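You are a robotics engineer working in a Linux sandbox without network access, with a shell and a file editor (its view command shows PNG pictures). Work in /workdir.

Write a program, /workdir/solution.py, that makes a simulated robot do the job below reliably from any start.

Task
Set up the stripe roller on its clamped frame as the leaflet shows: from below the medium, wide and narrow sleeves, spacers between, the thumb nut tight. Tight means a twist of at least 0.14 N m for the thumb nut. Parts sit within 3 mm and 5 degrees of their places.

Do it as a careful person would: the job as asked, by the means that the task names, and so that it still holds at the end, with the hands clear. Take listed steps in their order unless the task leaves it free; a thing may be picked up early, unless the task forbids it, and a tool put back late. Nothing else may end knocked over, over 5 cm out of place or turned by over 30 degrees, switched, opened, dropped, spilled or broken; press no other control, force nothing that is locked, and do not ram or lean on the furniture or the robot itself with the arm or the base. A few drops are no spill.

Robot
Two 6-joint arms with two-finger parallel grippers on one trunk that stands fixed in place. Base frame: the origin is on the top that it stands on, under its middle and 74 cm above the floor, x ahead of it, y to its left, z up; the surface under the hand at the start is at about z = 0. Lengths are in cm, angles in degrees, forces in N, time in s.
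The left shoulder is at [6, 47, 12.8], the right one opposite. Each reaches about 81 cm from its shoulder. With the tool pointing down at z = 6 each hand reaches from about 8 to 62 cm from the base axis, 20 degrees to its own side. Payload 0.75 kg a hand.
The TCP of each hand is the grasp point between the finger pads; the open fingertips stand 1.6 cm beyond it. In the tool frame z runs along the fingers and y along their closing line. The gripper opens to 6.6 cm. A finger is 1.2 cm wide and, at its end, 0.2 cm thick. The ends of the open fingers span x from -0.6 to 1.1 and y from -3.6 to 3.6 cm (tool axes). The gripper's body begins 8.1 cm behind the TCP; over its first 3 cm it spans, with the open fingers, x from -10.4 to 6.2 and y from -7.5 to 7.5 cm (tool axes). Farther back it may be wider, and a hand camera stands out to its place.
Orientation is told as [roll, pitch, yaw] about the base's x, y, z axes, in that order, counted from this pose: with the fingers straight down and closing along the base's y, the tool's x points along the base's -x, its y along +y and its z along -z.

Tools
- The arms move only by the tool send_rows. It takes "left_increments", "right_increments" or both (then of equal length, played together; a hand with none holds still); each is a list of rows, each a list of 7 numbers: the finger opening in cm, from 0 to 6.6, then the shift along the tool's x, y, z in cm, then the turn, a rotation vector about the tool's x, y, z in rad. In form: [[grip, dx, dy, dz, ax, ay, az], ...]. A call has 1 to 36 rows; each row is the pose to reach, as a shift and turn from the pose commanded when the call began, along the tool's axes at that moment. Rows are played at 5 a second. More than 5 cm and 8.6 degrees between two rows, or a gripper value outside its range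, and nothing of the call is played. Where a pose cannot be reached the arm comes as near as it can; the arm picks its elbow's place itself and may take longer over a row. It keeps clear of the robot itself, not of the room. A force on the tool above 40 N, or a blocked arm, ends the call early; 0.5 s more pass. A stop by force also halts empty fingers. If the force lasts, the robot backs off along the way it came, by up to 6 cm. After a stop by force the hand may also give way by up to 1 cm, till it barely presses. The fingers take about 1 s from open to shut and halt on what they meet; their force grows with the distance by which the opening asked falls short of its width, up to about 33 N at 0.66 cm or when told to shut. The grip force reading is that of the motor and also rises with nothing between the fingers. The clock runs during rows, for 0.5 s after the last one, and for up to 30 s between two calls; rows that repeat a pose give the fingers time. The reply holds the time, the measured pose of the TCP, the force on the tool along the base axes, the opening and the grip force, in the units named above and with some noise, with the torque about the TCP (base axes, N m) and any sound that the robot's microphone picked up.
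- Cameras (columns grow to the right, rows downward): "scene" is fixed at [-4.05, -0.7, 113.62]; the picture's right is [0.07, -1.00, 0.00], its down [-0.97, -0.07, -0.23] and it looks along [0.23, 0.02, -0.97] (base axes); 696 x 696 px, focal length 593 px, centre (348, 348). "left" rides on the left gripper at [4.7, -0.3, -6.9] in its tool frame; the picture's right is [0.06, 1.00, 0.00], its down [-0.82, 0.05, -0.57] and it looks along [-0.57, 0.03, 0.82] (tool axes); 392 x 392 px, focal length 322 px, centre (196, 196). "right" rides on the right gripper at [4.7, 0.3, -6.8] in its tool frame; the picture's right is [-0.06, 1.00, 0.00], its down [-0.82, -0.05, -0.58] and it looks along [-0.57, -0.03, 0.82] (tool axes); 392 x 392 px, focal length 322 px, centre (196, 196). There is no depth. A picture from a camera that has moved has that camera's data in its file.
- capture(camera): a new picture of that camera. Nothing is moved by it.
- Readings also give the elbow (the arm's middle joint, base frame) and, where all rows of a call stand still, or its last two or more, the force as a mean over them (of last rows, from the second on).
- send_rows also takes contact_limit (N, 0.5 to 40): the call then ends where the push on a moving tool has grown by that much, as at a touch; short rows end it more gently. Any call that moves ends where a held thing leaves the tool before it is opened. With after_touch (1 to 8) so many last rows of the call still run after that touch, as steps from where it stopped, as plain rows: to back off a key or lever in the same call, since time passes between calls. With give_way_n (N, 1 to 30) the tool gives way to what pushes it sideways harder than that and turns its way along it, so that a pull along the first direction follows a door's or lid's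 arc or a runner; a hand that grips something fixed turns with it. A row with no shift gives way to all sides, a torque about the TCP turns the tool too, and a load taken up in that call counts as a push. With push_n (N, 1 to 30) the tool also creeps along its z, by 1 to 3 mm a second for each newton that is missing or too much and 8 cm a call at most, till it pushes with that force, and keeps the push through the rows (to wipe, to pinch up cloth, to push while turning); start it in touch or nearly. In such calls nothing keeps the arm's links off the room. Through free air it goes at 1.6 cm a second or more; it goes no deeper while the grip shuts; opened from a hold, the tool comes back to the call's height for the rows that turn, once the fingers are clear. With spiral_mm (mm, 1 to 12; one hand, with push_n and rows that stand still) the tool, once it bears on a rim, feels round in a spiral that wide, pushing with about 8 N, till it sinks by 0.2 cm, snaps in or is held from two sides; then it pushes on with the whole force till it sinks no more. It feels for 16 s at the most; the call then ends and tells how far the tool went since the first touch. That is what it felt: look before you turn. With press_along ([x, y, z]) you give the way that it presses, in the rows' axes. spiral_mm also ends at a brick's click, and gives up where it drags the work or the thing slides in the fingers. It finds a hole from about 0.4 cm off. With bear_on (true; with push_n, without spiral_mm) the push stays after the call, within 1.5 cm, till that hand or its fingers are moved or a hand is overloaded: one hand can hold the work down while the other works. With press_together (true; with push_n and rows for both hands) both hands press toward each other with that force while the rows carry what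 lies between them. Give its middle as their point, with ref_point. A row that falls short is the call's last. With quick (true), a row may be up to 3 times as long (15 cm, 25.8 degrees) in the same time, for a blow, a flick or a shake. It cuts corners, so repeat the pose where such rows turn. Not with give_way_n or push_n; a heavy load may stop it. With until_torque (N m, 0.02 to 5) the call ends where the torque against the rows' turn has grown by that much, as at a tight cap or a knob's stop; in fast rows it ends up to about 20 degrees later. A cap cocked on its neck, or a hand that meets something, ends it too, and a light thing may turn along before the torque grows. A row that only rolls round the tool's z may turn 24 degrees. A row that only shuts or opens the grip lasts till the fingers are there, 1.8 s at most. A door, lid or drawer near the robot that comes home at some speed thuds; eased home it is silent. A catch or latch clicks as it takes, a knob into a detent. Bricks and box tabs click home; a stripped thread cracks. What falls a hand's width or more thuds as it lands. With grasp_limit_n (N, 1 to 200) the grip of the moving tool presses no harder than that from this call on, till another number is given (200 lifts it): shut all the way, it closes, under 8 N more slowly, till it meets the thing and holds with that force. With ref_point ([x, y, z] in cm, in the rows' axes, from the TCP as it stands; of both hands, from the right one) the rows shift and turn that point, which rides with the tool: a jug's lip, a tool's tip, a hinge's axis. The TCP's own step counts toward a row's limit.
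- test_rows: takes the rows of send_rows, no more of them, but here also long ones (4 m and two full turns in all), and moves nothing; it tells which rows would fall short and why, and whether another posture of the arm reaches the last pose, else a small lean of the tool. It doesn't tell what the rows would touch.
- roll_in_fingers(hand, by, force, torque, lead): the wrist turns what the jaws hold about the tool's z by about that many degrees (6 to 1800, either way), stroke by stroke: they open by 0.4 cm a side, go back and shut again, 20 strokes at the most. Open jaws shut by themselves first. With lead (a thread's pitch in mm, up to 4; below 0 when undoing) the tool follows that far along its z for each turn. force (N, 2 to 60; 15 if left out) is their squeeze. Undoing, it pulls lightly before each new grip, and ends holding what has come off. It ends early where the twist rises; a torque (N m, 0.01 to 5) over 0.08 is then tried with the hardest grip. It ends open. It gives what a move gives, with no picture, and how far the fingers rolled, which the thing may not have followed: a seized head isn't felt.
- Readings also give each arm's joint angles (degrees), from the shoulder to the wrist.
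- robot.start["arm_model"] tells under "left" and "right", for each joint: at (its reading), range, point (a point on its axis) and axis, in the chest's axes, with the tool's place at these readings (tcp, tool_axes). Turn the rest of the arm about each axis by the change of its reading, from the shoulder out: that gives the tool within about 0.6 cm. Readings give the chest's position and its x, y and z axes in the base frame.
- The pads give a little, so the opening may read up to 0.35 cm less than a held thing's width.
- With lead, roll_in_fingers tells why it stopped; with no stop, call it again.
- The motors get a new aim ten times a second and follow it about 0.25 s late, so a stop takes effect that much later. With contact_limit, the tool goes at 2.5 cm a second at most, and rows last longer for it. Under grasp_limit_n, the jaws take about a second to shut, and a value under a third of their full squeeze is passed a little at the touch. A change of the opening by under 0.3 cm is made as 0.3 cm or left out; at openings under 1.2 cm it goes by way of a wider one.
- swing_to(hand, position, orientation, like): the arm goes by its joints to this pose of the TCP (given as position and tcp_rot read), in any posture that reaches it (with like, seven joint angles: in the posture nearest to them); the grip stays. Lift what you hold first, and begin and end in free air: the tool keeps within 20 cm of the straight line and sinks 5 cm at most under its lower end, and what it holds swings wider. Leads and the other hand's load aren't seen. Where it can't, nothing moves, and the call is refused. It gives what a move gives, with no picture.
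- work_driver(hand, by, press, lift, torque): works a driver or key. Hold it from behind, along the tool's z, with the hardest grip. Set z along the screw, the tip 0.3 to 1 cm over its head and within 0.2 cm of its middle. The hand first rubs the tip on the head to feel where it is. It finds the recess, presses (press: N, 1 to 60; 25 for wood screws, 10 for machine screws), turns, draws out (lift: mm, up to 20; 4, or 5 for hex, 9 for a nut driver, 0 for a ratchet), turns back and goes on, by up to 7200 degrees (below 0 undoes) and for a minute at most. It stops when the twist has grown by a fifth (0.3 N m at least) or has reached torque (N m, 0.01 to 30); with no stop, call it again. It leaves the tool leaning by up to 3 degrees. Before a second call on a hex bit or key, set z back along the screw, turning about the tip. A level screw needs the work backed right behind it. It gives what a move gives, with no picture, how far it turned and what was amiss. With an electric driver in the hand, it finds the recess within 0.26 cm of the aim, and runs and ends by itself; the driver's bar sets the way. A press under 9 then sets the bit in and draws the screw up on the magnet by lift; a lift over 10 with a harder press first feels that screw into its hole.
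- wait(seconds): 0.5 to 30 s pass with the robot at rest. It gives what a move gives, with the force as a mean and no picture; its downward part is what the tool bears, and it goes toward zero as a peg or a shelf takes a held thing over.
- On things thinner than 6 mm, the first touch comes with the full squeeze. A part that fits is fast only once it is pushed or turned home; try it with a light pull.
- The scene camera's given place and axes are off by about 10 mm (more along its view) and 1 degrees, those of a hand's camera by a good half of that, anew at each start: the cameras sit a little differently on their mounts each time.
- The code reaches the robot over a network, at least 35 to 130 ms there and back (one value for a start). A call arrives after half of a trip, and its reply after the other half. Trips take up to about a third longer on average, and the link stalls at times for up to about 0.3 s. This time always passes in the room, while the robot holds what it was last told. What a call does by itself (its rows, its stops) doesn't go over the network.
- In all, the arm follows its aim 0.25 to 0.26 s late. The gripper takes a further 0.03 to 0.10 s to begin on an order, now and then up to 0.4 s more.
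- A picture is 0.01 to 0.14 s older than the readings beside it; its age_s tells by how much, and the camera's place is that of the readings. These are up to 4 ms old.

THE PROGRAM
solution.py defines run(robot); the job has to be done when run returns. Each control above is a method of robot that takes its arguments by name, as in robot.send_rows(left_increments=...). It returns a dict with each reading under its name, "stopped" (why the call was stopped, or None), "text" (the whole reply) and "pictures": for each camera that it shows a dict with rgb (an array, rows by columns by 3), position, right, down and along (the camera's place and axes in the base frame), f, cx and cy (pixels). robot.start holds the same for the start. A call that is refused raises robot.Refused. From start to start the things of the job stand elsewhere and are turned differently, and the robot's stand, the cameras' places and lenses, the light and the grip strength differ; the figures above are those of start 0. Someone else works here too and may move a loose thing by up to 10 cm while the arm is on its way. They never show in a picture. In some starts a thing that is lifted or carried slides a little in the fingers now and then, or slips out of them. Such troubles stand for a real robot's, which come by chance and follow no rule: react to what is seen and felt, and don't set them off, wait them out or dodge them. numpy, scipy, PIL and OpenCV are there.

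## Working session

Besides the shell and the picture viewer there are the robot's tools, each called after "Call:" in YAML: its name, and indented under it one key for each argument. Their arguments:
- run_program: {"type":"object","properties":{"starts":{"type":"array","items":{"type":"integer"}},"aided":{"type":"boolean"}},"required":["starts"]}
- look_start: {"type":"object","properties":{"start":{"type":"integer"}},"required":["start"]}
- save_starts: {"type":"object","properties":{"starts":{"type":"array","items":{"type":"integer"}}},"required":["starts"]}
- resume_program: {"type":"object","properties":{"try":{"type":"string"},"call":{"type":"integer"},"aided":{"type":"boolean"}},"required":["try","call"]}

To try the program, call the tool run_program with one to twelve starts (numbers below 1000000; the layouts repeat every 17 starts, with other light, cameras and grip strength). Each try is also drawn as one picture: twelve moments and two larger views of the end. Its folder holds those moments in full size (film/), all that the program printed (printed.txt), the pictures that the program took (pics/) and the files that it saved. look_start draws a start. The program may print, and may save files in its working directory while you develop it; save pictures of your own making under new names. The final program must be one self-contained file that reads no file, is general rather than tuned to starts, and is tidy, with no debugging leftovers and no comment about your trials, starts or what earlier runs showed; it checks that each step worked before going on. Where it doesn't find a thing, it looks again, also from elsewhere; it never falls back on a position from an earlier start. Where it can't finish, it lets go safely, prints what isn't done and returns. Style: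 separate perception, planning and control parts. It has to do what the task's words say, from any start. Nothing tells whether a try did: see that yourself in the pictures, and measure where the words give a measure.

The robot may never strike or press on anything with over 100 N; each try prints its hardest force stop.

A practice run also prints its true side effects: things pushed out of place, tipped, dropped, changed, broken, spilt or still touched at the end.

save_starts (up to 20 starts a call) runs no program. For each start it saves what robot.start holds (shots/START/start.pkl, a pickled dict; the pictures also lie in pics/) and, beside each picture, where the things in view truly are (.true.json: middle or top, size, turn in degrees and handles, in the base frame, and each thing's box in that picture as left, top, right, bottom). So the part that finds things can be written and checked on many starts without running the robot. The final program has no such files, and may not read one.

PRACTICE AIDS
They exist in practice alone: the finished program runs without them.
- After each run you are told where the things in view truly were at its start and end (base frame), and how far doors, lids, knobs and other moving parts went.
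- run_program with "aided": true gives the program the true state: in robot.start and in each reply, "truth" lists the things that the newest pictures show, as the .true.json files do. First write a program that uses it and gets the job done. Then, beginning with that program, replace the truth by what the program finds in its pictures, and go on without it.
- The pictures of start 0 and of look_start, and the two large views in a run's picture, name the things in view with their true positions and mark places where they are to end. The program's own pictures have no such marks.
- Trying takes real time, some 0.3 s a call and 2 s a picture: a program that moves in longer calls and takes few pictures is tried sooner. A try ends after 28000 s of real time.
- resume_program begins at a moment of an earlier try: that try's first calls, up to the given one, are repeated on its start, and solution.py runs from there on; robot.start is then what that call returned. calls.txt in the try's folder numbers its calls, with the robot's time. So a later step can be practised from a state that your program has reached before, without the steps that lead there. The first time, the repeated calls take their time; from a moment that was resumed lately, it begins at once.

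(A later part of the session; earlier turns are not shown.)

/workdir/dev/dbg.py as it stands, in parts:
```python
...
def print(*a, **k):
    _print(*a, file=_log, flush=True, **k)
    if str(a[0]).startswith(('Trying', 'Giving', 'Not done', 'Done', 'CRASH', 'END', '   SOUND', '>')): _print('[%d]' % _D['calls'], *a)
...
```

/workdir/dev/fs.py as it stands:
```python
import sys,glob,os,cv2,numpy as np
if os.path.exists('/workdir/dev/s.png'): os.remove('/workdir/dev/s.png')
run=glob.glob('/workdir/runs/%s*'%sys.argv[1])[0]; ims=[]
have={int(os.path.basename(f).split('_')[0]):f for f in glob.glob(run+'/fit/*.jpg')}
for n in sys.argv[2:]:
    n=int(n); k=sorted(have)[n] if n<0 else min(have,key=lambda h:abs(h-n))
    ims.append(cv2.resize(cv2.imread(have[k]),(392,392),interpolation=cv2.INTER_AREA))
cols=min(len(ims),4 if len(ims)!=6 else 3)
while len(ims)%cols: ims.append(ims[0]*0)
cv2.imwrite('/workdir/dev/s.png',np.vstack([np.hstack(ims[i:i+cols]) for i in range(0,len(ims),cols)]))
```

```bash
cd /workdir/dev; ./lg 023_start9 340 475 190 | grep -v "learn\|OFFSET\|offset_by" | head -150
```

```text
 fit 340_right sight_part s0.87 c0.69 v1.00 d [-0.37 -0.07 0.07] tilt [ 0.5 -0.35] 0.2s
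 mv[341] r n7 settle err [-0.02 -0.08 0.04] [-0.3 -0.2 0.3] lead [-0.39 -0.09 -0.32] F [ 0.3 -0.1 0.3] w 6.59
 fit 342_right sight_part s0.90 c0.84 v1.00 d [-0.05 0.22 -0.12] tilt [ 0.26 -0.06] 0.1s
 mv[343] r n4 settle err [ 0.1 -0.05 0. ] [-0.1 -0.2 -0.1] lead [-0.49 -0.14 -0.31] F [0.7 0.3 0.7] w 6.59
 fit 344_right sight_part s0.88 c0.94 v1.00 d [-0.1 0.17 -0.06] tilt [ 0.42 -0.27] 0.1s
 mv[345] r n1 settle err [0.21 0.18 0.06] [ 0.3 0.1 -0.4] lead [-0.13 0.3 -0. ] F [-0.7 -0.4 1.2] w 6.59
 mv[346] r n1 settle err [-0.02 0.17 0.14] [ 0.5 -0.4 0.4] lead [-0.41 -0.19 -0.06] F [ 0.9 0.9 -0.9] w 6.59
 mv[347] r n1 settle err [-0.11 -0.09 -0.12] [-0.3 0.3 0.2] lead [-0.28 -0.26 -0.25] F [-0.2 0.8 0.6] w 6.59
 mv[348] r n1 settle err [-0.06 0.01 0.02] [ 0.1 -0. 0. ] lead [-0.11 -0.15 0.04] F [ 0.1 1.7 -0.6] w 6.59
 grip[349] right 0.0 -> 4.81 27.7
 mv[350] r n4 pick err [0.23 0.21 0.18] [ 0.8 -0.5 0. ] lead [0.13 0.21 0.32] F [-0.6 0.5 -0.9] w 4.81
 fit 351_right sight_load s0.91 c0.94 v0.82 d [-0.22 -0.16 -0.09] tilt [-0.44 -1.08] 0.2s
== put_on call 351 sim 485 real 363
 mv[352] r n28 travel err [-0.05 0.08 -0.77] [-0.8 0.6 -0.2] lead [-0.17 0.31 0.21] F [-2.6 -2.5 -1.2] w 4.81
 mv[353] l n22 travel err [ 0.14 0.31 -0.52] [ 1.4 -0.5 -0.1] lead [-0.27 -0.67 0.84] F [-1.3 2.1 -0.7] w 6.59
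 fit 354_left sight_frame s0.72 c0.89 v0.84 d [-0.13 0.01 -0.06] tilt [0.09 0.29] 0.3s
 mv[355] r n1 settle err [-0.05 -0.04 -0.43] [-1.2 0.4 -0.2] lead [ 0.06 -0.47 0.98] F [1.8 2.4 1.1] w 4.81
 mv[356] r n1 settle err [ 0.07 -0.09 -0.04] [ 0.2 -0.1 -0.2] lead [-0.01 -0.39 1.02] F [1.1 3.6 1.2] w 4.81
 fit 357_right sight_load s0.86 c0.11 v0.82 d [-0.01 -0.01 -0.01] tilt [ 0.02 -0.05] 0.2s
 fit 357_right fit_target s0.93 c0.50 v1.00 d [0.07 0.12 0.03] tilt [1.32 0.47] 0.0s
 fit 358_left fit_target s0.63 c0.50 v1.00 d [-0.12 0.28 -0.13] tilt [-0.14 0.08] 0.0s
 measured at 19.9 truth [([35.4, -1.8, 21.2], 0)] grip [0.4 0.24 1.7 ] [-26.67 -0.06 -50.71]
 mv[359] r n1 settle err [ 0.06 -0.3 -0.36] [-0.3 0.4 -0.4] lead [ 0.03 -0.13 0.11] F [0.4 1.3 1.1] w 4.81
 mv[360] r n1 settle err [ 0.05 -0.14 -0.13] [-0.1 -0. 0. ] lead [-0.21 0.3 0.53] F [-0.7 -0.7 -0.9] w 4.81
 fit 361_right sight_load s0.85 c0.10 v0.82 d [ 0. 0. -0.] tilt [ 0.2 -0.13] 0.2s
Trying again: the orange end cap does not sit in the fingers as it should
== clear_hands call 361 sim 501 real 376
 grip[362] left 6.6 -> 6.59 0.1
 mv[363] l n5 clear_hands err [-0.08 -0.14 0.19] [-0.4 -0.5 -0. ] lead [-0.46 0.14 0.69] F [ 0.6 -2.9 1. ] w 6.59
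 mv[364] r n1 clear_hands err [0. 0.02 0.05] [ 0.2 -0.1 -0. ] lead [-0.21 0.28 0.49] F [-2.5 -1.7 -2.6] w 4.81
 mv[365] l n21 travel err [ 0.1 -0.33 0.42] [-1.4 -0.8 -0.5] lead [0.21 0.12 0.25] F [-1.8 -0.9 -1.6] w 6.59
== put_down call 365 sim 510 real 381
 mv[366] r n25 travel err [-0.23 -0.31 -0.08] [-0.6 -0.4 0.7] lead [-0.15 -0. -0.22] F [-0.3 1. 1.3] w 4.81
 fit 367_right sight_load s0.92 c0.95 v0.82 d [ 0. 0. -0.01] tilt [-0.46 0.54] 0.2s
 mv[368] r n4 settle err [ 0.37 -0.11 0.01] [-0.1 0.1 -0.8] lead [ 0.07 -0.06 -0.21] F [-0.8 -0.2 -0.2] w 4.81
 mv[369] r n1 settle err [ 0.35 -0.11 -0.14] [ 0.2 0.2 -0.7] lead [-0.53 0.11 -0.07] F [ 1. -0.7 0.2] w 4.81
 mv[370] r n1 settle err [-0.04 0.23 0.14] [-0.1 -0.2 0.3] lead [-0.36 0.42 0.29] F [-0.2 -2.6 0.7] w 4.81
 mv[371] r n5 put_down err [-0.12 0.32 0.4 ] [ 0.5 -0.1 0.3] lead [-0.31 -0.25 -0.59] F [-0.3 -0.8 5. ] w 4.81
 grip[372] right 6.1000000000000005 -> 6.1 0.0
 mv[373] r n6 let_go err [ 0.07 0.2 -0.02] [ 0.4 0.2 -0. ] lead [-0.4 -0.03 0.86] F [0.9 1.9 0.6] w 6.10
 mv[374] r n28 travel err [-0.08 0.28 0.32] [ 1.3 -0.7 0.4] lead [ 0.35 -0.17 0.2 ] F [-1. -0.6 -1.5] w 6.10
== survey call 374 sim 530 real 391
 room [36.22 -1.87 0. ] {'thumb': [39.9, 5.0], 'orange': [17.6, 3.7]}
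PLAN orange end cap Plan(side='left', tilt=0.4886921905584123, pick_azimuth=np.float64(-1.8329222915926784), put_azimuth=np.float64(-1.0171250518562858), place=None)
== pick call 375 sim 530 real 392
 mv[376] l n24 travel err [ 0.07 0.31 -0.59] [ 1.3 -0.6 -0.4] lead [-0.26 -0.67 0.75] F [-0.6 1.8 -0.8] w 6.59
 fit 377_left sight_part s0.93 c0.90 v1.00 d [-1.02 -0.03 0.18] tilt [ 0.25 -0.04] 0.1s
 mv[378] l n7 settle err [0.24 0.03 0.08] [ 0.2 -0.2 0.2] lead [-0.46 -0.74 0.63] F [-2. 2.6 -0.1] w 6.59
 fit 379_left sight_part s0.91 c0.91 v1.00 d [-0.05 -0.03 -0.08] tilt [-0.08 -0.2 ] 0.1s
 mv[380] l n4 settle err [ 0.11 -0.17 0.09] [-0.3 -0.1 0.1] lead [-0.46 -0.76 0.68] F [-0.6 2.1 0.7] w 6.59
 mv[381] l n1 settle err [ 0.09 -0.18 0.07] [-0.4 -0.2 -0. ] lead [-0.71 -0.2 1.04] F [ 0.5 -2.9 -0.7] w 6.59
 mv[382] l n1 settle err [-0.06 0.08 -0.07] [ 0.1 0. -0.4] lead [-0.72 -0.1 0.17] F [1. 0.1 1. ] w 6.59
 fit 383_left sight_part s0.88 c0.97 v1.00 d [-0.02 -0.01 -0.07] tilt [-0.21 -0. ] 0.1s
 grip[384] left 0.0 -> 4.81 27.4
 mv[385] l n4 pick err [ 0.02 -0.11 0.06] [-0.1 -0.2 0.1] lead [-0.45 -0.74 1.67] F [-0.3 1. -1.6] w 4.81
 fit 386_left sight_load s0.94 c0.97 v0.78 d [-0.06 0. 0.06] tilt [-0.61 -0.07] 0.2s
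== put_on call 386 sim 544 real 399
 mv[387] l n20 travel err [-0.63 -0.28 -0.16] [ 0.2 0.9 -1.4] lead [ 0.09 -0. 0.84] F [-1.8 2.8 -2.9] w 4.81
 mv[388] r n22 travel err [-0.17 0.18 0.03] [-0.6 -0.8 0.3] lead [-0.17 0.53 0.27] F [-0.6 -3.3 -0.5] w 6.10
 fit 389_right sight_frame s0.75 c0.84 v0.62 d [0.48 0.13 0.45] tilt [-0.25 -0.51] 0.5s
 mv[390] l n2 settle err [-0.17 0.06 -0.38] [ 0.5 0.1 -0.3] lead [-0.01 0.4 1.6 ] F [ 1.3 -3.6 0.7] w 4.81
 fit 391_left sight_load s0.89 c0.95 v0.77 d [-0.01 0. -0.01] tilt [ 0.05 -0.45] 0.2s
 fit 391_left fit_target s0.81 c0.50 v1.00 d [0.04 0.03 0. ] tilt [-0.25 -0.41] 0.0s
 fit 392_right fit_target s0.69 c0.50 v1.00 d [ 0.11 0.1 -0.13] tilt [-0.17 -0.06] 0.0s
 measured at 19.9 truth [([35.3, -1.8, 20.8], 0)] grip [0.24 0. 1.59] [-26.99 -0.51 -50.54]
 mv[393] l n1 settle err [-0.04 0.01 0.09] [-0.1 -0.2 0.5] lead [0.16 0.19 0.31] F [ 0.3 -0.9 1.5] w 4.81
 fit 394_left sight_load s0.87 c0.95 v0.77 d [ 0. -0. -0.] tilt [-0.32 0.26] 0.2s
 fit 394_left fit_target s0.81 c0.50 v1.00 d [ 0.1 -0.06 0.02] tilt [-0.02 -0.42] 0.0s
 fit 395_right fit_target s0.67 c0.50 v1.00 d [ 0.14 0.09 -0.13] tilt [-0.09 -0.1 ] 0.0s
 measured at 19.25 truth [([35.5, -1.9, 20.8], 0)] grip [0.24 0. 1.59] [-26.92 -0.56 -50.58]
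 mv[396] l n1 settle err [0.16 0.15 0.06] [ 0.3 -0.1 0.2] lead [-0. 0.08 0.16] F [-0.2 -0.8 0.5] w 4.81
 mv[397] l n1 settle err [ 0.03 -0.01 -0.12] [-0.2 0.2 0.3] lead [-0.59 -0.01 1.41] F [ 1.5 -2.9 2.3] w 4.81
 mv[398] l n1 lower err [-0.04 0. -0.19] [ 0.1 0.2 -0.1] lead [-0.57 0.03 1.46] F [ 1.6 -3.4 1.2] w 4.81
 mv[399] l n1 lower err [-0.05 0. -0.18] [ 0.1 0.2 -0.1] lead [-0.55 0.07 1.52] F [ 3. -2.5 1.1] w 4.81
 mv[400] l n1 lower err [-0.04 0.01 -0.18] [ 0.2 0.1 -0.1] lead [-0.56 0.06 1.52] F [ 3. -2.8 2.1] w 4.81
 mv[401] l n1 lower err [-0.01 0.01 -0.12] [ 0. 0.1 -0.1] lead [-0.58 0.06 1.46] F [ 1.4 -3.1 0.3] w 4.81
 fit 402_left sight_load s0.87 c0.95 v0.77 d [ 0. 0. -0.] tilt [0.12 0.48] 0.2s
 fit 402_left fit_target s0.93 c0.50 v1.00 d [0.01 0.08 0. ] tilt [ 0.03 -0.38] 0.0s
 fit 403_right fit_target s0.63 c0.50 v1.00 d [ 0.29 -0.46 -0. ] tilt [-0.06 -0.09] 0.0s
 measured at 18.15 truth [([35.4, -2.0, 19.1], 0)] grip [0.24 0.01 1.6 ] [-26.81 -0.44 -50.64]
 mv[404] l n1 lower err [-0.01 -0.03 0.18] [-0.1 0. -0.1] lead [-0.58 0.08 1.16] F [ 2.4 -2.1 2.9] w 4.81
 mv[405] l n1 lower err [-0.01 0.05 0.12] [-0.2 -0.2 -0.1] lead [-0.56 -0.01 1.19] F [ 2.8 -3.4 0.5] w 4.81
 mv[406] l n1 lower err [-0.02 0.05 0.14] [-0.2 -0.1 -0.1] lead [-0.46 -0.15 -0.01] F [ 1.3 -0.6 -0.1] w 4.81
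 mv[407] l n1 lower err [-0.01 0.05 0.08] [-0.2 -0. -0.1] lead [-0.47 -0.15 0.04] F [ 2.6 -0.9 0.9] w 4.81
 mv[408] l n1 lower err [0.01 0.05 0.12] [-0.2 -0. -0. ] lead [-0.49 -0.15 0.01] F [1. 0.4 1.1] w 4.81
 grip[409] left 6.1000000000000005 -> 6.1 0.0
 mv[410] l n6 let_go err [ 0.01 -0.04 0.06] [ 0.1 -0.1 -0.1] lead [-0.43 -0.02 2.01] F [-0.2 0.9 -1.9] w 6.10
 mv[411] l n5 check_seat err [0.16 0.2 0.35] [-0.1 -0.3 0.5] lead [-0.13 0.19 0.88] F [ 1.3 -1.7 0.8] w 6.10
 fit 412_left height_on_roller s0.67 c0.80 v0.75 d [-0.22 0.52 0.1 ] tilt [ 0.05 -0.07] 0.4s
 fit 412_left height_on_roller s0.80 c0.59 v1.00 d [-0.02 0.04 -0.49] tilt [ 0.09 -0.09] 0.1s
SEAT orange end cap 0.0060239980568272955 [([35.5, -2.0, 17.0], 0)]
 mv[413] l n22 travel err [ 0.25 -0.61 0.29] [-1.6 -1.3 -0.8] lead [0.16 0.19 0.27] F [-1.4 -0.5 -1.8] w 6.10
 mv[414] r n22 travel err [ 0.22 -0.11 0.09] [ 0.7 -0.4 -0.6] lead [ 0.24 -0.11 0.24] F [-2.2 0.3 -2.1] w 6.10
== survey call 414 sim 586 real 432
 room [36.22 -1.87 0. ] {'thumb': [39.9, 5.0]}
PLAN thumb nut None
PLAN thumb nut Plan(side='left', tilt=0.6108652381980153, pick_azimuth=np.float64(-1.4158362456368878), put_azimuth=np.float64(-1.8443697624790425), place=array([18., 0., 0.]))
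== pick call 415 sim 586 real 437
 mv[416] l n20 travel err [ 0.17 0.31 -0.24] [ 0.8 -0.2 0.1] lead [-0.13 -0.65 0.47] F [-2.3 2.2 0. ] w 4.92
 fit 417_left sight_part s0.91 c1.00 v1.00 d [-0.9 -0.34 0.04] tilt [0.2 1.01] 0.1s
 mv[418] l n7 settle err [ 0.09 -0.03 -0. ] [ 0.3 0.1 -0.1] lead [-0.22 -0.61 0.44] F [-2.7 1.5 0.7] w 4.92
 fit 419_left sight_part s0.91 c1.00 v1.00 d [-0.05 0.05 0.07] tilt [0.02 0.45] 0.1s
 mv[420] l n4 settle err [-0.03 0.05 -0.05] [-0.2 0.1 0.2] lead [-0.18 -0.64 0.48] F [-2.4 1.3 0.5] w 4.92
 fit 421_left sight_part s0.73 c1.00 v1.00 d [-0.06 0.03 -0.01] tilt [-0.04 0.21] 0.1s
 grip[422] left 0.0 -> 2.66 27.7
 mv[423] l n4 pick err [ 0.04 -0.07 -0.24] [-0. -0.2 -0.4] lead [-0.1 -0.61 1.89] F [-0.4 0.7 -2.1] w 2.66
 fit 424_left sight_load s0.68 c1.00 v0.67 d [ 0.06 -0.06 -0.12] tilt [-1.58 3.01] 0.1s
== put_down call 424 sim 601 real 446
 mv[425] l n29 travel err [-0.36 0.29 -0.16] [ 0.6 -0. -0.2] lead [-0.34 -0.07 0.19] F [ 0.1 -0.8 1. ] w 2.66
 fit 426_left sight_load s0.69 c1.00 v0.68 d [0.01 0.05 0.03] tilt [-0.14 -1.32] 0.1s
 mv[427] l n4 settle err [0.56 0.13 0.03] [0.2 0. 0.8] lead [-0.31 -0.07 0.15] F [ 0.5 -0.4 0.5] w 2.66
 mv[428] l n1 settle err [ 0.44 0.11 -0.06] [-0.2 0.1 0.6] lead [-0.68 -0.37 1.24] F [ 1.5 -2.8 -0.6] w 2.66
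 mv[429] l n1 settle err [ 0.02 -0.01 0.03] [-0.2 -0.1 -0.1] lead [-0.54 -0.76 0.75] F [-0.8 2. 1.6] w 2.66
 mv[430] l n5 put_down err [0.03 0.02 0.18] [ 0.2 -0.2 -0.3] lead [-0.85 -0.09 -0.1 ] F [0.1 0.9 5.2] w 2.66
 grip[431] left 3.9000000000000004 -> 3.85 0.0
 mv[432] l n6 let_go err [-0.1 -0.1 0.06] [-0. -0.4 -0.3] lead [-0.19 0.05 0.97] F [ 1.2 -1.8 -1.1] w 3.85
 mv[433] l n26 travel err [-0.18 -0.7 0.22] [-1.3 -0.1 -1.2] lead [0.21 0.27 0.31] F [-1. 0.6 -1.8] w 3.85
== survey call 433 sim 622 real 460
 room [36.22 -1.87 0. ] {'thumb': [19.0, 0.1]}
PLAN thumb nut Plan(side='right', tilt=0.13962634015954636, pick_azimuth=np.float64(1.3002276080281312), put_azimuth=np.float64(0.9802230587733565), place=None)
== pick call 434 sim 622 real 461
 mv[435] r n27 travel err [ 0.06 -0.02 -0. ] [-0.4 -1.2 0.3] lead [-0.39 0.42 0.19] F [-0.9 -2. -0.7] w 4.92
 fit 436_right sight_part s0.92 c1.00 v1.00 d [ 0.25 0.14 -0.34] tilt [ 0.14 -0.49] 0.1s
 mv[437] r n7 settle err [ 0.13 -0.21 -0.21] [-0.4 -0.1 0. ] lead [-0.16 -0.15 -0.21] F [-0.3 0. 0.2] w 4.92
 fit 438_right sight_part s0.80 c1.00 v1.00 d [ 0.03 0.19 -0.02] tilt [ 0.22 -0.47] 0.1s
 mv[439] r n4 settle err [ 0.04 -0.05 0.47] [0.1 0. 0.1] lead [-0.38 0.68 -0.07] F [-3.1 -9.1 7. ] w 4.92
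 mv[440] r n1 settle err [ 0.05 -0.01 0.46] [ 0.5 -0.1 0.1] lead [-0.6 0.05 -1.07] F [-1.2 -8.2 14.6] w 4.88
 mv[441] r n1 settle err [ 0.02 -0.01 0.45] [-0.2 0.1 0.3] lead [-0.46 0.61 -1.06] F [ -2.1 -15.7 19.3] w 4.88
 mv[442] r n1 settle err [0.03 0. 0.46] [ 0.1 -0.1 0.3] lead [-0.62 0.13 -1.84] F [ -2.1 -16.3 28.2] w 4.88
 mv[443] r n1 settle err [ 0.02 -0.01 0.46] [ 0.2 -0.1 0.1] lead [-0.69 -0.03 -2.31] F [ -2.3 -19.9 31.6] w 4.88
 fit 444_right sight_part s0.73 c1.00 v1.00 d [-0.06 0.05 0.02] tilt [0.3 0.06] 0.1s
 [445] send_rows stopped=stopped in row 1 (right hand): the force on the tool passed its limit at 44 N (the readings are from after the stop); the commanded pose is now the measured one | []
 mv[445] r n1 settle err [ 0.12 -0.07 0.44] [-0.2 -0. 0.1] lead [0. 0. 0.] F [ 0.5 -0.7 4.1] w 4.88
Trying again: the right arm was stopped: stopped in row 1 (right hand): the force on the tool passed its limit at 44 N (the readings are from after the stop); the commanded pose is now the m
== clear_hands call 445 sim 637 real 468
 grip[446] left 5.35 -> 5.37 0.1
 grip[447] right 6.42 -> 6.4 0.1
 mv[448] r n5 clear_hands err [-0.07 0.44 -1.7 ] [ 0.3 0.6 -1.1] lead [-0.11 0.42 1.01] F [ 0.6 0.5 -1.1] w 6.40
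 mv[449] r n32 travel err [-0.5 -0.05 -0.5 ] [ 1.4 0.7 -0.1] lead [0.04 0.07 0.61] F [ 3. -0.8 0.8] w 6.40
== survey call 449 sim 648 real 472
 room [36.22 -1.87 0. ] {'thumb': [19.0, 0.1]}
PLAN thumb nut Plan(side='right', tilt=0.15707963267948966, pick_azimuth=np.float64(0.7764682668714206), put_azimuth=np.float64(0.9802230587733565), place=None)
== pick call 450 sim 648 real 473
 mv[451] r n27 travel err [-0.1 0.66 0.46] [ 0.6 -1.8 0.1] lead [-0.08 0.26 -0.11] F [-0.2 -2.4 -0.6] w 4.92
 fit 452_right sight_part s0.94 c1.00 v1.00 d [ 0.58 0.1 -0.11] tilt [-0.73 -0.8 ] 0.1s
 mv[453] r n8 settle err [ 0.14 -0.26 -0.08] [-0.5 0.2 -0.2] lead [ 0.14 -0.3 -0.67] F [0.7 0.3 1.3] w 4.92
 fit 454_right sight_part s0.90 c1.00 v1.00 d [-0.01 0.07 0.01] tilt [-0.41 -0.37] 0.1s
 mv[455] r n4 settle err [-0.15 -0.05 0.44] [-0.4 0.4 0.1] lead [ 0.29 -0.31 -1.12] F [-2.7 -7.1 13.4] w 4.85
 mv[456] r n1 settle err [-0.16 -0.04 0.43] [0.1 0.2 0.3] lead [ 0.44 -0.28 -1.56] F [ -3.9 -10.9 18.3] w 4.81
 mv[457] r n1 settle err [-0.19 -0.01 0.44] [0.1 0. 0.4] lead [ 0.8 0.37 -1.45] F [ -6.6 -21.4 22.4] w 4.77
```

```bash
cd /workdir/dev; python3 fs.py 023_start9 421 436 438 444; grep "mount" ../runs/023_start*/log.txt; ./lg 023_start9 434 445 190 | grep learn;  ./lg 023_start9 473 535 170 | grep -v "learn\|OFFSET\|offset_by" | head -70
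```

```text
../runs/023_start10/log.txt:     fit 005_left find_mount s0.91 c0.50 v0.91 d [-0.4  -0.11  0.04] tilt [19.28  0.25] 0.1s
../runs/023_start10/log.txt:   mount left True [-0.36  0.11  0.18] [ 0.28  0.06 -0.03]
../runs/023_start10/log.txt:     fit 009_right find_mount s0.90 c0.50 v0.88 d [-0.4  -0.07 -0.04] tilt [19.95  0.62] 0.3s
../runs/023_start10/log.txt:   mount right True [-0.38  0.07  0.1 ] [0.69 0.88 0.39]
../runs/023_start10/log.txt:   [499] send_rows stopped=stopped in row 24 (right hand): the torque grew by the amount asked; the commanded pose is now the measured one | []
../runs/023_start11/log.txt:     fit 005_left find_mount s0.89 c0.50 v0.97 d [-0.14  0.01 -0.4 ] tilt [18.86 -0.08] 0.4s
../runs/023_start11/log.txt:   mount left True [-0.27 -0.01 -0.33] [-0.12  0.22 -0.3 ]
../runs/023_start11/log.txt:     fit 009_right find_mount s0.89 c0.50 v0.90 d [ 0.09 -0.61  0.05] tilt [18.5   0.45] 0.2s
../runs/023_start11/log.txt:   mount right True [0.11 0.6  0.02] [0.   0.03 0.07]
../runs/023_start11/log.txt:   [547] send_rows stopped=stopped in row 3 (right hand): the torque grew by the amount asked; the commanded pose is now the measured one | []
../runs/023_start6/log.txt:     fit 005_left find_mount s0.89 c0.50 v0.93 d [ 0.15 -0.13  0.06] tilt [19.03 -0.73] 0.2s
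../runs/023_start6/log.txt:   mount left True [0.16 0.13 0.01] [ 0.17  0.79 -0.17]
../runs/023_start6/log.txt:     fit 009_right find_mount s0.89 c0.50 v0.86 d [-0.28  0.33  0.  ] tilt [18.73  0.73] 0.2s
../runs/023_start6/log.txt:   mount right True [-0.27 -0.33  0.09] [0.19 0.27 0.13]
../runs/023_start6/log.txt:   [505] send_rows stopped=stopped in row 24 (right hand): the torque grew by the amount asked; the commanded pose is now the measured one | []
../runs/023_start7/log.txt:     fit 005_left find_mount s0.87 c0.50 v0.96 d [ 0.31 -0.25 -0.32] tilt [18.83  0.09] 0.1s
../runs/023_start7/log.txt:   mount left True [ 0.18  0.25 -0.41] [ 0.09  0.19 -0.18]
../runs/023_start7/log.txt:     fit 009_right find_mount s0.77 c0.50 v0.81 d [ 0.41 -1.23  0.31] tilt [18.21  0.48] 0.3s
../runs/023_start7/log.txt:   mount right True [0.49 1.22 0.17] [ 0.13 -0.18  0.3 ]
../runs/023_start8/log.txt:     fit 005_left find_mount s0.94 c0.50 v0.90 d [ 0.54 -0.4   0.1 ] tilt [19.61 -0.21] 0.2s
../runs/023_start8/log.txt:   mount left True [ 0.54  0.4  -0.09] [-0.21  0.31 -0.55]
../runs/023_start8/log.txt:     fit 009_right find_mount s0.90 c0.50 v0.98 d [ 0.11 -0.35 -0.52] tilt [18.42 -0.18] 0.1s
../runs/023_start8/log.txt:   mount right True [-0.06  0.35 -0.53] [-0.35 -0.75 -0.09]
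../runs/023_start8/log.txt:   [493] send_rows stopped=stopped in row 3 (right hand): the torque grew by the amount asked; the commanded pose is now the measured one | []
../runs/023_start9/log.txt:     fit 005_left find_mount s0.93 c0.50 v0.98 d [ 0.36 -0.08 -0.06] tilt [18.99  0.15] 0.4s
../runs/023_start9/log.txt:   mount left True [ 0.31  0.08 -0.18] [ 0.08 -0.45 -0.29]
../runs/023_start9/log.txt:     fit 009_right find_mount s0.74 c0.50 v0.98 d [-0.04 -0.08 -0.35] tilt [18.6   0.31] 0.1s
../runs/023_start9/log.txt:   mount right True [-0.16  0.08 -0.32] [-0.09  0.14  0.3 ]
 learn right [ 0.15 0.04 -0.32 -2.09 -1.9 -0.41] left tilt [ 0.13 -0.49] pos [19.27 0.16 -0.25]
 learn right [ 0.15 0.17 -0.24 -2.13 -1.82 -0.39] left tilt [ 0.2 -0.44] pos [19.29 0.29 -0.21]
 learn right [ 0.15 0.25 -0.2 -2.17 -1.83 -0.42] left tilt [0.25 0.02] pos [19.24 0.33 -0.14]
 grip[473] left 6.6 -> 6.55 0.0
 grip[474] right 6.42 -> 6.44 0.1
 mv[475] r n5 clear_hands err [ 0.16 0.48 -1.45] [ 0.2 -0.3 -0.5] lead [0.41 0.29 1.01] F [ 0.1 0.1 -1.3] w 6.44
 mv[476] r n31 travel err [-0.35 -0.22 -0.53] [ 1.6 0.7 -0. ] lead [-0.09 0.05 0.62] F [2.2 0. 0.4] w 6.44
== survey call 476 sim 697 real 494
 room [36.22 -1.87 0. ] {'thumb': [19.0, 0.1]}
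PLAN thumb nut None
PLAN thumb nut Plan(side='left', tilt=0.3490658503988659, pick_azimuth=np.float64(-1.2996020177168945), put_azimuth=np.float64(-1.3207709868807438), place=array([18., 0.,
== pick call 477 sim 697 real 496
 mv[478] l n25 travel err [-0.23 0.34 -0.56] [ 1.3 -0.5 -0.3] lead [ 0.18 -0.65 0.8 ] F [ 0.5 2.6 -0.8] w 4.85
 fit 479_left sight_part s0.94 c1.00 v1.00 d [-1.03 -0.19 -0.17] tilt [-0.28 0.7 ] 0.1s
 mv[480] l n7 settle err [ 0.35 -0.01 0.14] [-0.4 -0.6 -0.2] lead [-0.07 -0.73 0.64] F [-0.8 1.6 0.7] w 4.85
 mv[481] l n1 settle err [ 0.05 0.01 -0.14] [0.1 0.1 0.3] lead [-0.13 -0.73 0.79] F [-1.5 1.7 0.4] w 4.85
 fit 482_left sight_part s0.88 c1.00 v1.00 d [-0.05 0.03 0.07] tilt [-0.16 0.18] 0.1s
 mv[483] l n4 settle err [-0.03 0.2 -0.23] [0.6 0.3 0.3] lead [-0.05 -0.95 0.84] F [0. 3.1 0. ] w 4.85
 mv[484] l n1 settle err [-0.04 -0.11 -0.03] [-0.2 0.1 0.1] lead [ 0.04 -1.04 1.94] F [ 0.5 -0.8 -1.6] w 4.85
 fit 485_left sight_part s0.86 c1.00 v1.00 d [-0.04 0.01 -0.02] tilt [-0.41 -0.1 ] 0.1s
 grip[486] left 0.0 -> 2.66 27.9
 mv[487] l n4 pick err [-0.02 -0.06 -0.01] [ 0.1 0. -0.1] lead [ 0.01 -0.94 2.07] F [ 0.8 0.6 -1.2] w 2.66
 fit 488_left sight_load s0.93 c1.00 v0.69 d [-0.03 0. -0.04] tilt [ 0.09 -0.1 ] 0.1s
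== put_down call 488 sim 712 real 505
 mv[489] l n2 travel err [-0.04 -0.06 0.04] [-0.6 -0. 0.3] lead [ 0.47 -0.69 2.04] F [-0.6 0.9 -1.5] w 2.66
 fit 490_left sight_load s0.94 c1.00 v0.69 d [ 0. -0. -0.] tilt [-0.06 0.58] 0.1s
 mv[491] l n5 settle err [ 0.17 0.19 -0.01] [ 0.6 -0. 0.1] lead [ 0.15 -0.16 0.27] F [-0.2 -0.7 1.2] w 2.66
 mv[492] l n5 put_down err [0.06 0. 0.19] [-0. 0.2 0. ] lead [-0.26 -0.26 0.07] F [-0.4 0.9 3.7] w 2.66
 grip[493] left 3.9000000000000004 -> 3.85 0.0
 mv[494] l n6 let_go err [-0.19 -0.06 -0.04] [-0.1 0. -0.2] lead [-0.07 -0.26 1.32] F [ 0.6 -1.4 -0.7] w 3.85
 mv[495] l n26 travel err [ 0.02 -0.52 1.05] [-1.2 -2. -1.1] lead [0.08 0.36 0.79] F [-0.4 -0.7 -1. ] w 3.85
== survey call 495 sim 726 real 511
 room [36.22 -1.87 0. ] {'thumb': [19.2, 0.1]}
PLAN thumb nut None
PLAN thumb nut Plan(side='left', tilt=0.3490658503988659, pick_azimuth=np.float64(-1.2970399130651353), put_azimuth=np.float64(-1.3207709868807438), place=array([18., 0.,
== pick call 496 sim 726 real 513
 mv[497] l n25 travel err [-0.04 0.42 -0.86] [ 2. -0.4 -0.4] lead [ 0.16 -0.74 0.66] F [-1.4 3.1 0.3] w 4.85
 fit 498_left sight_part s0.93 c1.00 v1.00 d [-1.05 -0.12 -0.13] tilt [-0.08 0.52] 0.1s
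 mv[499] l n6 settle err [ 0.32 0.18 -0.16] [ 0.3 -0.2 0.1] lead [-0.08 -0.96 0.79] F [-0.1 2.6 -0.4] w 4.85
 mv[500] l n1 settle err [ 0. -0.16 0.09] [-0.1 -0.1 0.1] lead [-0.09 -0.8 0.7 ] F [0.1 1.5 1. ] w 4.85
 fit 501_left sight_part s0.90 c1.00 v1.00 d [-0.06 0.05 0.09] tilt [-0.04 -0.11] 0.1s
 mv[502] l n4 settle err [ 0.06 -0.19 0.04] [-0.5 -0.2 0.1] lead [-0.04 -0.85 0.75] F [0.5 2.6 1. ] w 4.85
 mv[503] l n1 settle err [-0.07 -0.12 0.07] [0.1 0.1 0. ] lead [ 0.46 -0.82 1.74] F [-0.6 -0.5 -1.1] w 4.85
 fit 504_left sight_part s0.88 c1.00 v1.00 d [-0.03 -0.02 -0.01] tilt [-0.31 -0.17] 0.1s
 grip[505] left 0.0 -> 2.66 27.6
 mv[506] l n4 pick err [-0.08 -0.29 0.04] [-0.4 0.2 -0. ] lead [ 0.35 -0.73 1.99] F [-0.5 0.7 -1.7] w 2.66
 fit 507_left sight_load s0.91 c1.00 v0.71 d [-0.1 0.09 -0.07] tilt [0.36 0.26] 0.1s
== put_down call 507 sim 741 real 520
 mv[508] l n1 travel err [-0.07 -0.02 0.01] [-0.2 -0.2 0.3] lead [ 0.54 -0.61 1.98] F [-0.8 -0.3 -1.6] w 2.66
 fit 509_left sight_load s0.91 c1.00 v0.71 d [-0. 0. 0.] tilt [-0.17 0.15] 0.1s
 mv[510] l n5 settle err [ 0.21 0.28 -0.03] [0.3 0. 0.2] lead [ 0.19 -0.16 0.24] F [ 0.2 -0.1 0.3] w 2.66
 mv[511] l n1 settle err [ 0.16 -0.07 0.05] [-0.1 -0.1 -0.1] lead [-0.05 -0.87 0.87] F [ 0.2 3.1 -0.3] w 2.66
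 mv[512] l n5 put_down err [ 0.09 -0.08 0.21] [-0.5 -0.2 -0.2] lead [-0.28 -0.23 0.03] F [-0.4 0.4 3.7] w 2.66
 grip[513] left 3.9000000000000004 -> 3.85 0.0
 mv[514] l n6 let_go err [-0.15 -0.16 0.02] [-0.4 -0. -0.4] lead [-0.12 -0.21 1.23] F [ 0.4 -1.6 0.1] w 3.85
 mv[515] l n26 travel err [-0. -0.57 1.02] [-1.4 -1.5 -1.1] lead [0.05 0.4 0.75] F [ 0.1 -0.5 -1.9] w 3.85
== survey call 515 sim 755 real 527
 room [36.22 -1.87 0. ] {'thumb': [19.2, 0.0]}
PLAN thumb nut None
PLAN thumb nut Plan(side='left', tilt=0.3490658503988659, pick_azimuth=np.float64(-1.2963564038731228), put_azimuth=np.float64(-1.3207709868807438), place=array([18., 0.,
== pick call 516 sim 755 real 529
 mv[517] l n25 travel err [ 0.06 0.47 -0.98] [ 1.8 -0.5 -0.3] lead [ 0.07 -0.74 0.79] F [-0.7 1.8 -0.4] w 4.85
 fit 518_left sight_part s0.94 c1.00 v1.00 d [-1.1 -0.15 -0.08] tilt [-0.01 0.62] 0.1s
 mv[519] l n6 settle err [ 0.24 -0.09 0.1 ] [ 0.1 -0.3 0.2] lead [-0.1 -0.71 0.66] F [0.8 1.9 0.1] w 4.85
 fit 520_left sight_part s0.88 c1.00 v1.00 d [-0.05 0.07 0.06] tilt [-0.1 -0.05] 0.1s
 mv[521] l n4 settle err [ 0.17 -0.14 0.19] [-0.1 -0.1 0.3] lead [-0.14 -0.9 0.73] F [-1.2 2.3 0.7] w 4.85
 mv[522] l n1 settle err [ 0.05 -0.13 0. ] [-0.6 0.1 0.2] lead [-0.32 -0.3 0.28] F [-0.6 -0.6 0.8] w 4.85
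 fit 523_left sight_part s0.88 c1.00 v1.00 d [ 0.03 -0.06 0.02] tilt [-0.3 -0.1] 0.1s
 grip[524] left 0.0 -> 2.66 28.0
 mv[525] l n4 pick err [-0.13 -0.18 -0.02] [ 0. -0. -0.2] lead [ 0. -0.84 1.98] F [-0.3 0.1 -2. ] w 2.66
 fit 526_left sight_load s0.96 c1.00 v0.67 d [ 0.02 -0.02 0. ] tilt [-0.28 -0.15] 0.1s
== put_down call 526 sim 769 real 537
 mv[527] l n2 travel err [-0.19 -0.07 0.14] [-0.4 0. 0.1] lead [ 0.47 -0.62 1.86] F [-1.1 -0.8 -1.8] w 2.66
```

View /workdir/dev/s.png

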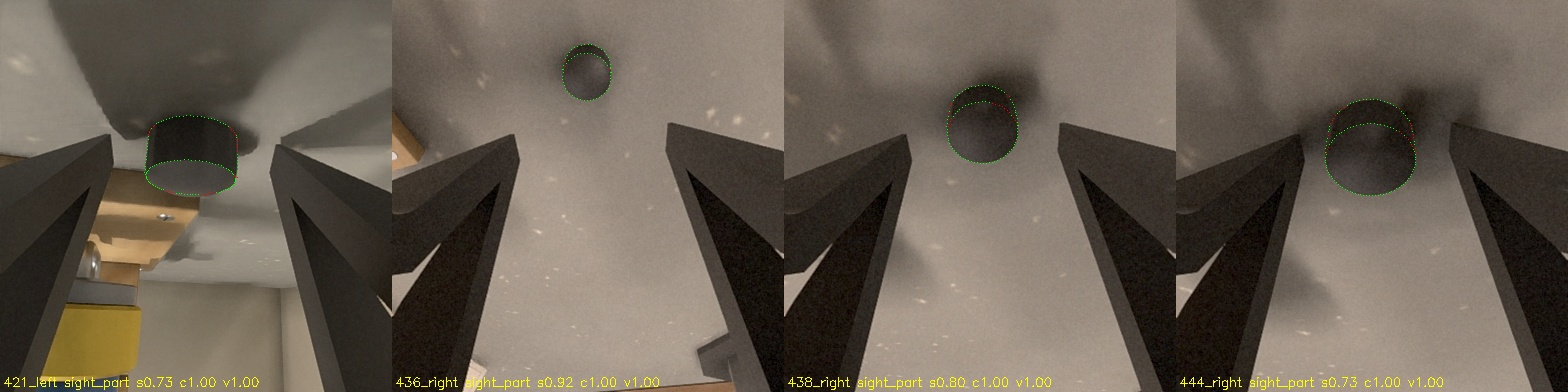

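```bash
cd /workdir/dev; python3 - <<'EOF'
import cv2,numpy as np
ims=[cv2.imread('/workdir/runs/023_start%d/fit/009_right.jpg'%k) for k in (9,7)]
print(ims[0].shape)
cv2.imwrite('s.png',np.hstack(ims))
EOF
cat load.py viz.py; grep -h "find_mount" ../runs/0{18,21}*/log.txt ../runs/018*/printed.txt | cut -c1-100
```

```text
(392, 392, 3)
import pickle,glob,numpy as np,cv2
import sol as S
def load(run):
    return pickle.load(open(glob.glob('/workdir/runs/%s*/dbg.pkl'%run)[0],'rb'))
def view_of(D,f):
    q=dict(D['raw'][f['key']]); q['rgb']=cv2.imdecode(q['rgb'],1)
    v=S.View(q,S.Pose(*f['cam'])); v.clear=np.unpackbits(f['clear'])[:v.clear.size].reshape(v.clear.shape).astype(np.float32); return v
def shape_of(d):
    s=S.Shape(); s.__dict__.update(d); return s
def screens_of(f): return [(shape_of(s),S.Pose(p,R)) for s,p,R in f['screens']]
def guess_of(f):
    g=f['guess']; return S.Guess(S.Pose(g[0],g[1]),*g[2:])
import numpy as np, cv2, json
def pic(run,name):
    f=f'/workdir/runs/{run}/pics/{name}'; d=json.load(open(f+'.json')); d['rgb']=cv2.imread(f+'.png')[...,::-1].copy(); return d
def overlay(S,view,items,z=1,gamma=0.7,text='',im=None):
    if im is None: im=cv2.resize((255*(view.rgb[...,::-1]/255)**gamma).astype('u1'),None,fx=z,fy=z,interpolation=cv2.INTER_CUBIC)
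    for shape,pose,*scr in items:
        if pose is None: continue
        _,w,uv,n,_=S.traced(view,shape,pose,(0,0,0),scr[0] if scr else ())
        if not len(uv): continue
        cl=S.lookup(view.clear,uv)>.99; off,st=S.nearest_edges(view,uv,n,1.5)
        for p,c,o,s in zip(uv,cl,off,st):
            if abs(p).max()<2000: cv2.circle(im,(int((p[0]+.5)*z),int((p[1]+.5)*z)),0 if z<2 else 1,(255,128,0) if not c else (0,255,0) if s>.12 and abs(o)<.9 else (0,0,255),-1)
    for i,t in enumerate(text.split('\n')): cv2.putText(im,t,(3,im.shape[0]-6-14*i),0,0.42,(0,255,255),1)
    return im
def grid(ims,out='/workdir/dev/s.png',cols=4):
    ims=list(ims)
    while len(ims)%cols: ims.append(ims[0]*0)
    cv2.imwrite(out,np.vstack([np.hstack(ims[i:i+cols]) for i in range(0,len(ims),cols)]))
     fit 005_left find_mount s0.89 c0.50 v0.78 d [-0.58 -0.04  0.9 ] tilt [18.8  -0.06] 0.4s
     fit 009_right find_mount s0.91 c0.50 v0.97 d [-0.18 -0.17 -0.64] tilt [18.32  1.15] 0.1s
     fit 005_left find_mount s0.95 c0.50 v0.84 d [-0.49 -0.25  0.34] tilt [20.19 -0.18] 0.1s
     fit 009_right find_mount s0.96 c0.50 v0.84 d [-0.91 -0.06 -0.3 ] tilt [18.08  0.61] 0.1s
     fit 005_left find_mount s0.92 c0.50 v0.92 d [0.23 0.22 0.41] tilt [20.13 -0.11] 0.4s
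     fit 009_right find_mount s0.90 c0.50 v0.96 d [ 0.07 -0.23  0.  ] tilt [18.73  0.59] 0.1s
     fit 005_left find_mount s0.88 c0.50 v0.93 d [-0.02 -0.05  0.11] tilt [19.44 -0.41] 0.4s
     fit 009_right find_mount s0.90 c0.50 v0.91 d [-0.23  0.05 -0.34] tilt [19.16  0.75] 0.1s
     fit 005_left find_mount s0.88 c0.50 v0.94 d [ 0.15 -0.13  0.07] tilt [18.93 -0.78] 0.1s
     fit 009_right find_mount s0.88 c0.50 v0.86 d [-0.28  0.33  0.01] tilt [18.43  0.91] 0.1s
     fit 005_left find_mount s0.86 c0.50 v0.96 d [ 0.3  -0.25 -0.33] tilt [18.64  0.16] 0.4s
     fit 009_right find_mount s0.76 c0.50 v0.81 d [ 0.41 -1.23  0.31] tilt [18.1   0.31] 0.2s
     fit 005_left find_mount s0.88 c0.50 v0.78 d [-0.58 -0.05  0.89] tilt [18.74  0.24] 0.1s
     fit 009_right find_mount s0.91 c0.50 v0.97 d [-0.18 -0.17 -0.65] tilt [18.63  1.23] 0.2s
     fit 005_left find_mount s0.96 c0.50 v0.84 d [-0.49 -0.25  0.34] tilt [20.28 -0.2 ] 0.2s
     fit 009_right find_mount s0.96 c0.50 v0.84 d [-0.91 -0.07 -0.3 ] tilt [18.17  0.6 ] 0.1s
     fit 005_left find_mount s0.88 c0.50 v0.86 d [ 0.13 -0.32  0.53] tilt [19.41 -0.19] 0.1s
     fit 009_right find_mount s0.91 c0.50 v0.96 d [ 0.16 -0.35 -0.  ] tilt [18.66  0.3 ] 0.1s
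     fit 005_left find_mount s0.92 c0.50 v0.92 d [0.23 0.22 0.41] tilt [19.85 -0.1 ] 0.2s
     fit 009_right find_mount s0.91 c0.50 v0.96 d [ 0.07 -0.23  0.  ] tilt [18.63  0.79] 0.1sgrep: ../runs/018*/log.txt: No such file or directory
```

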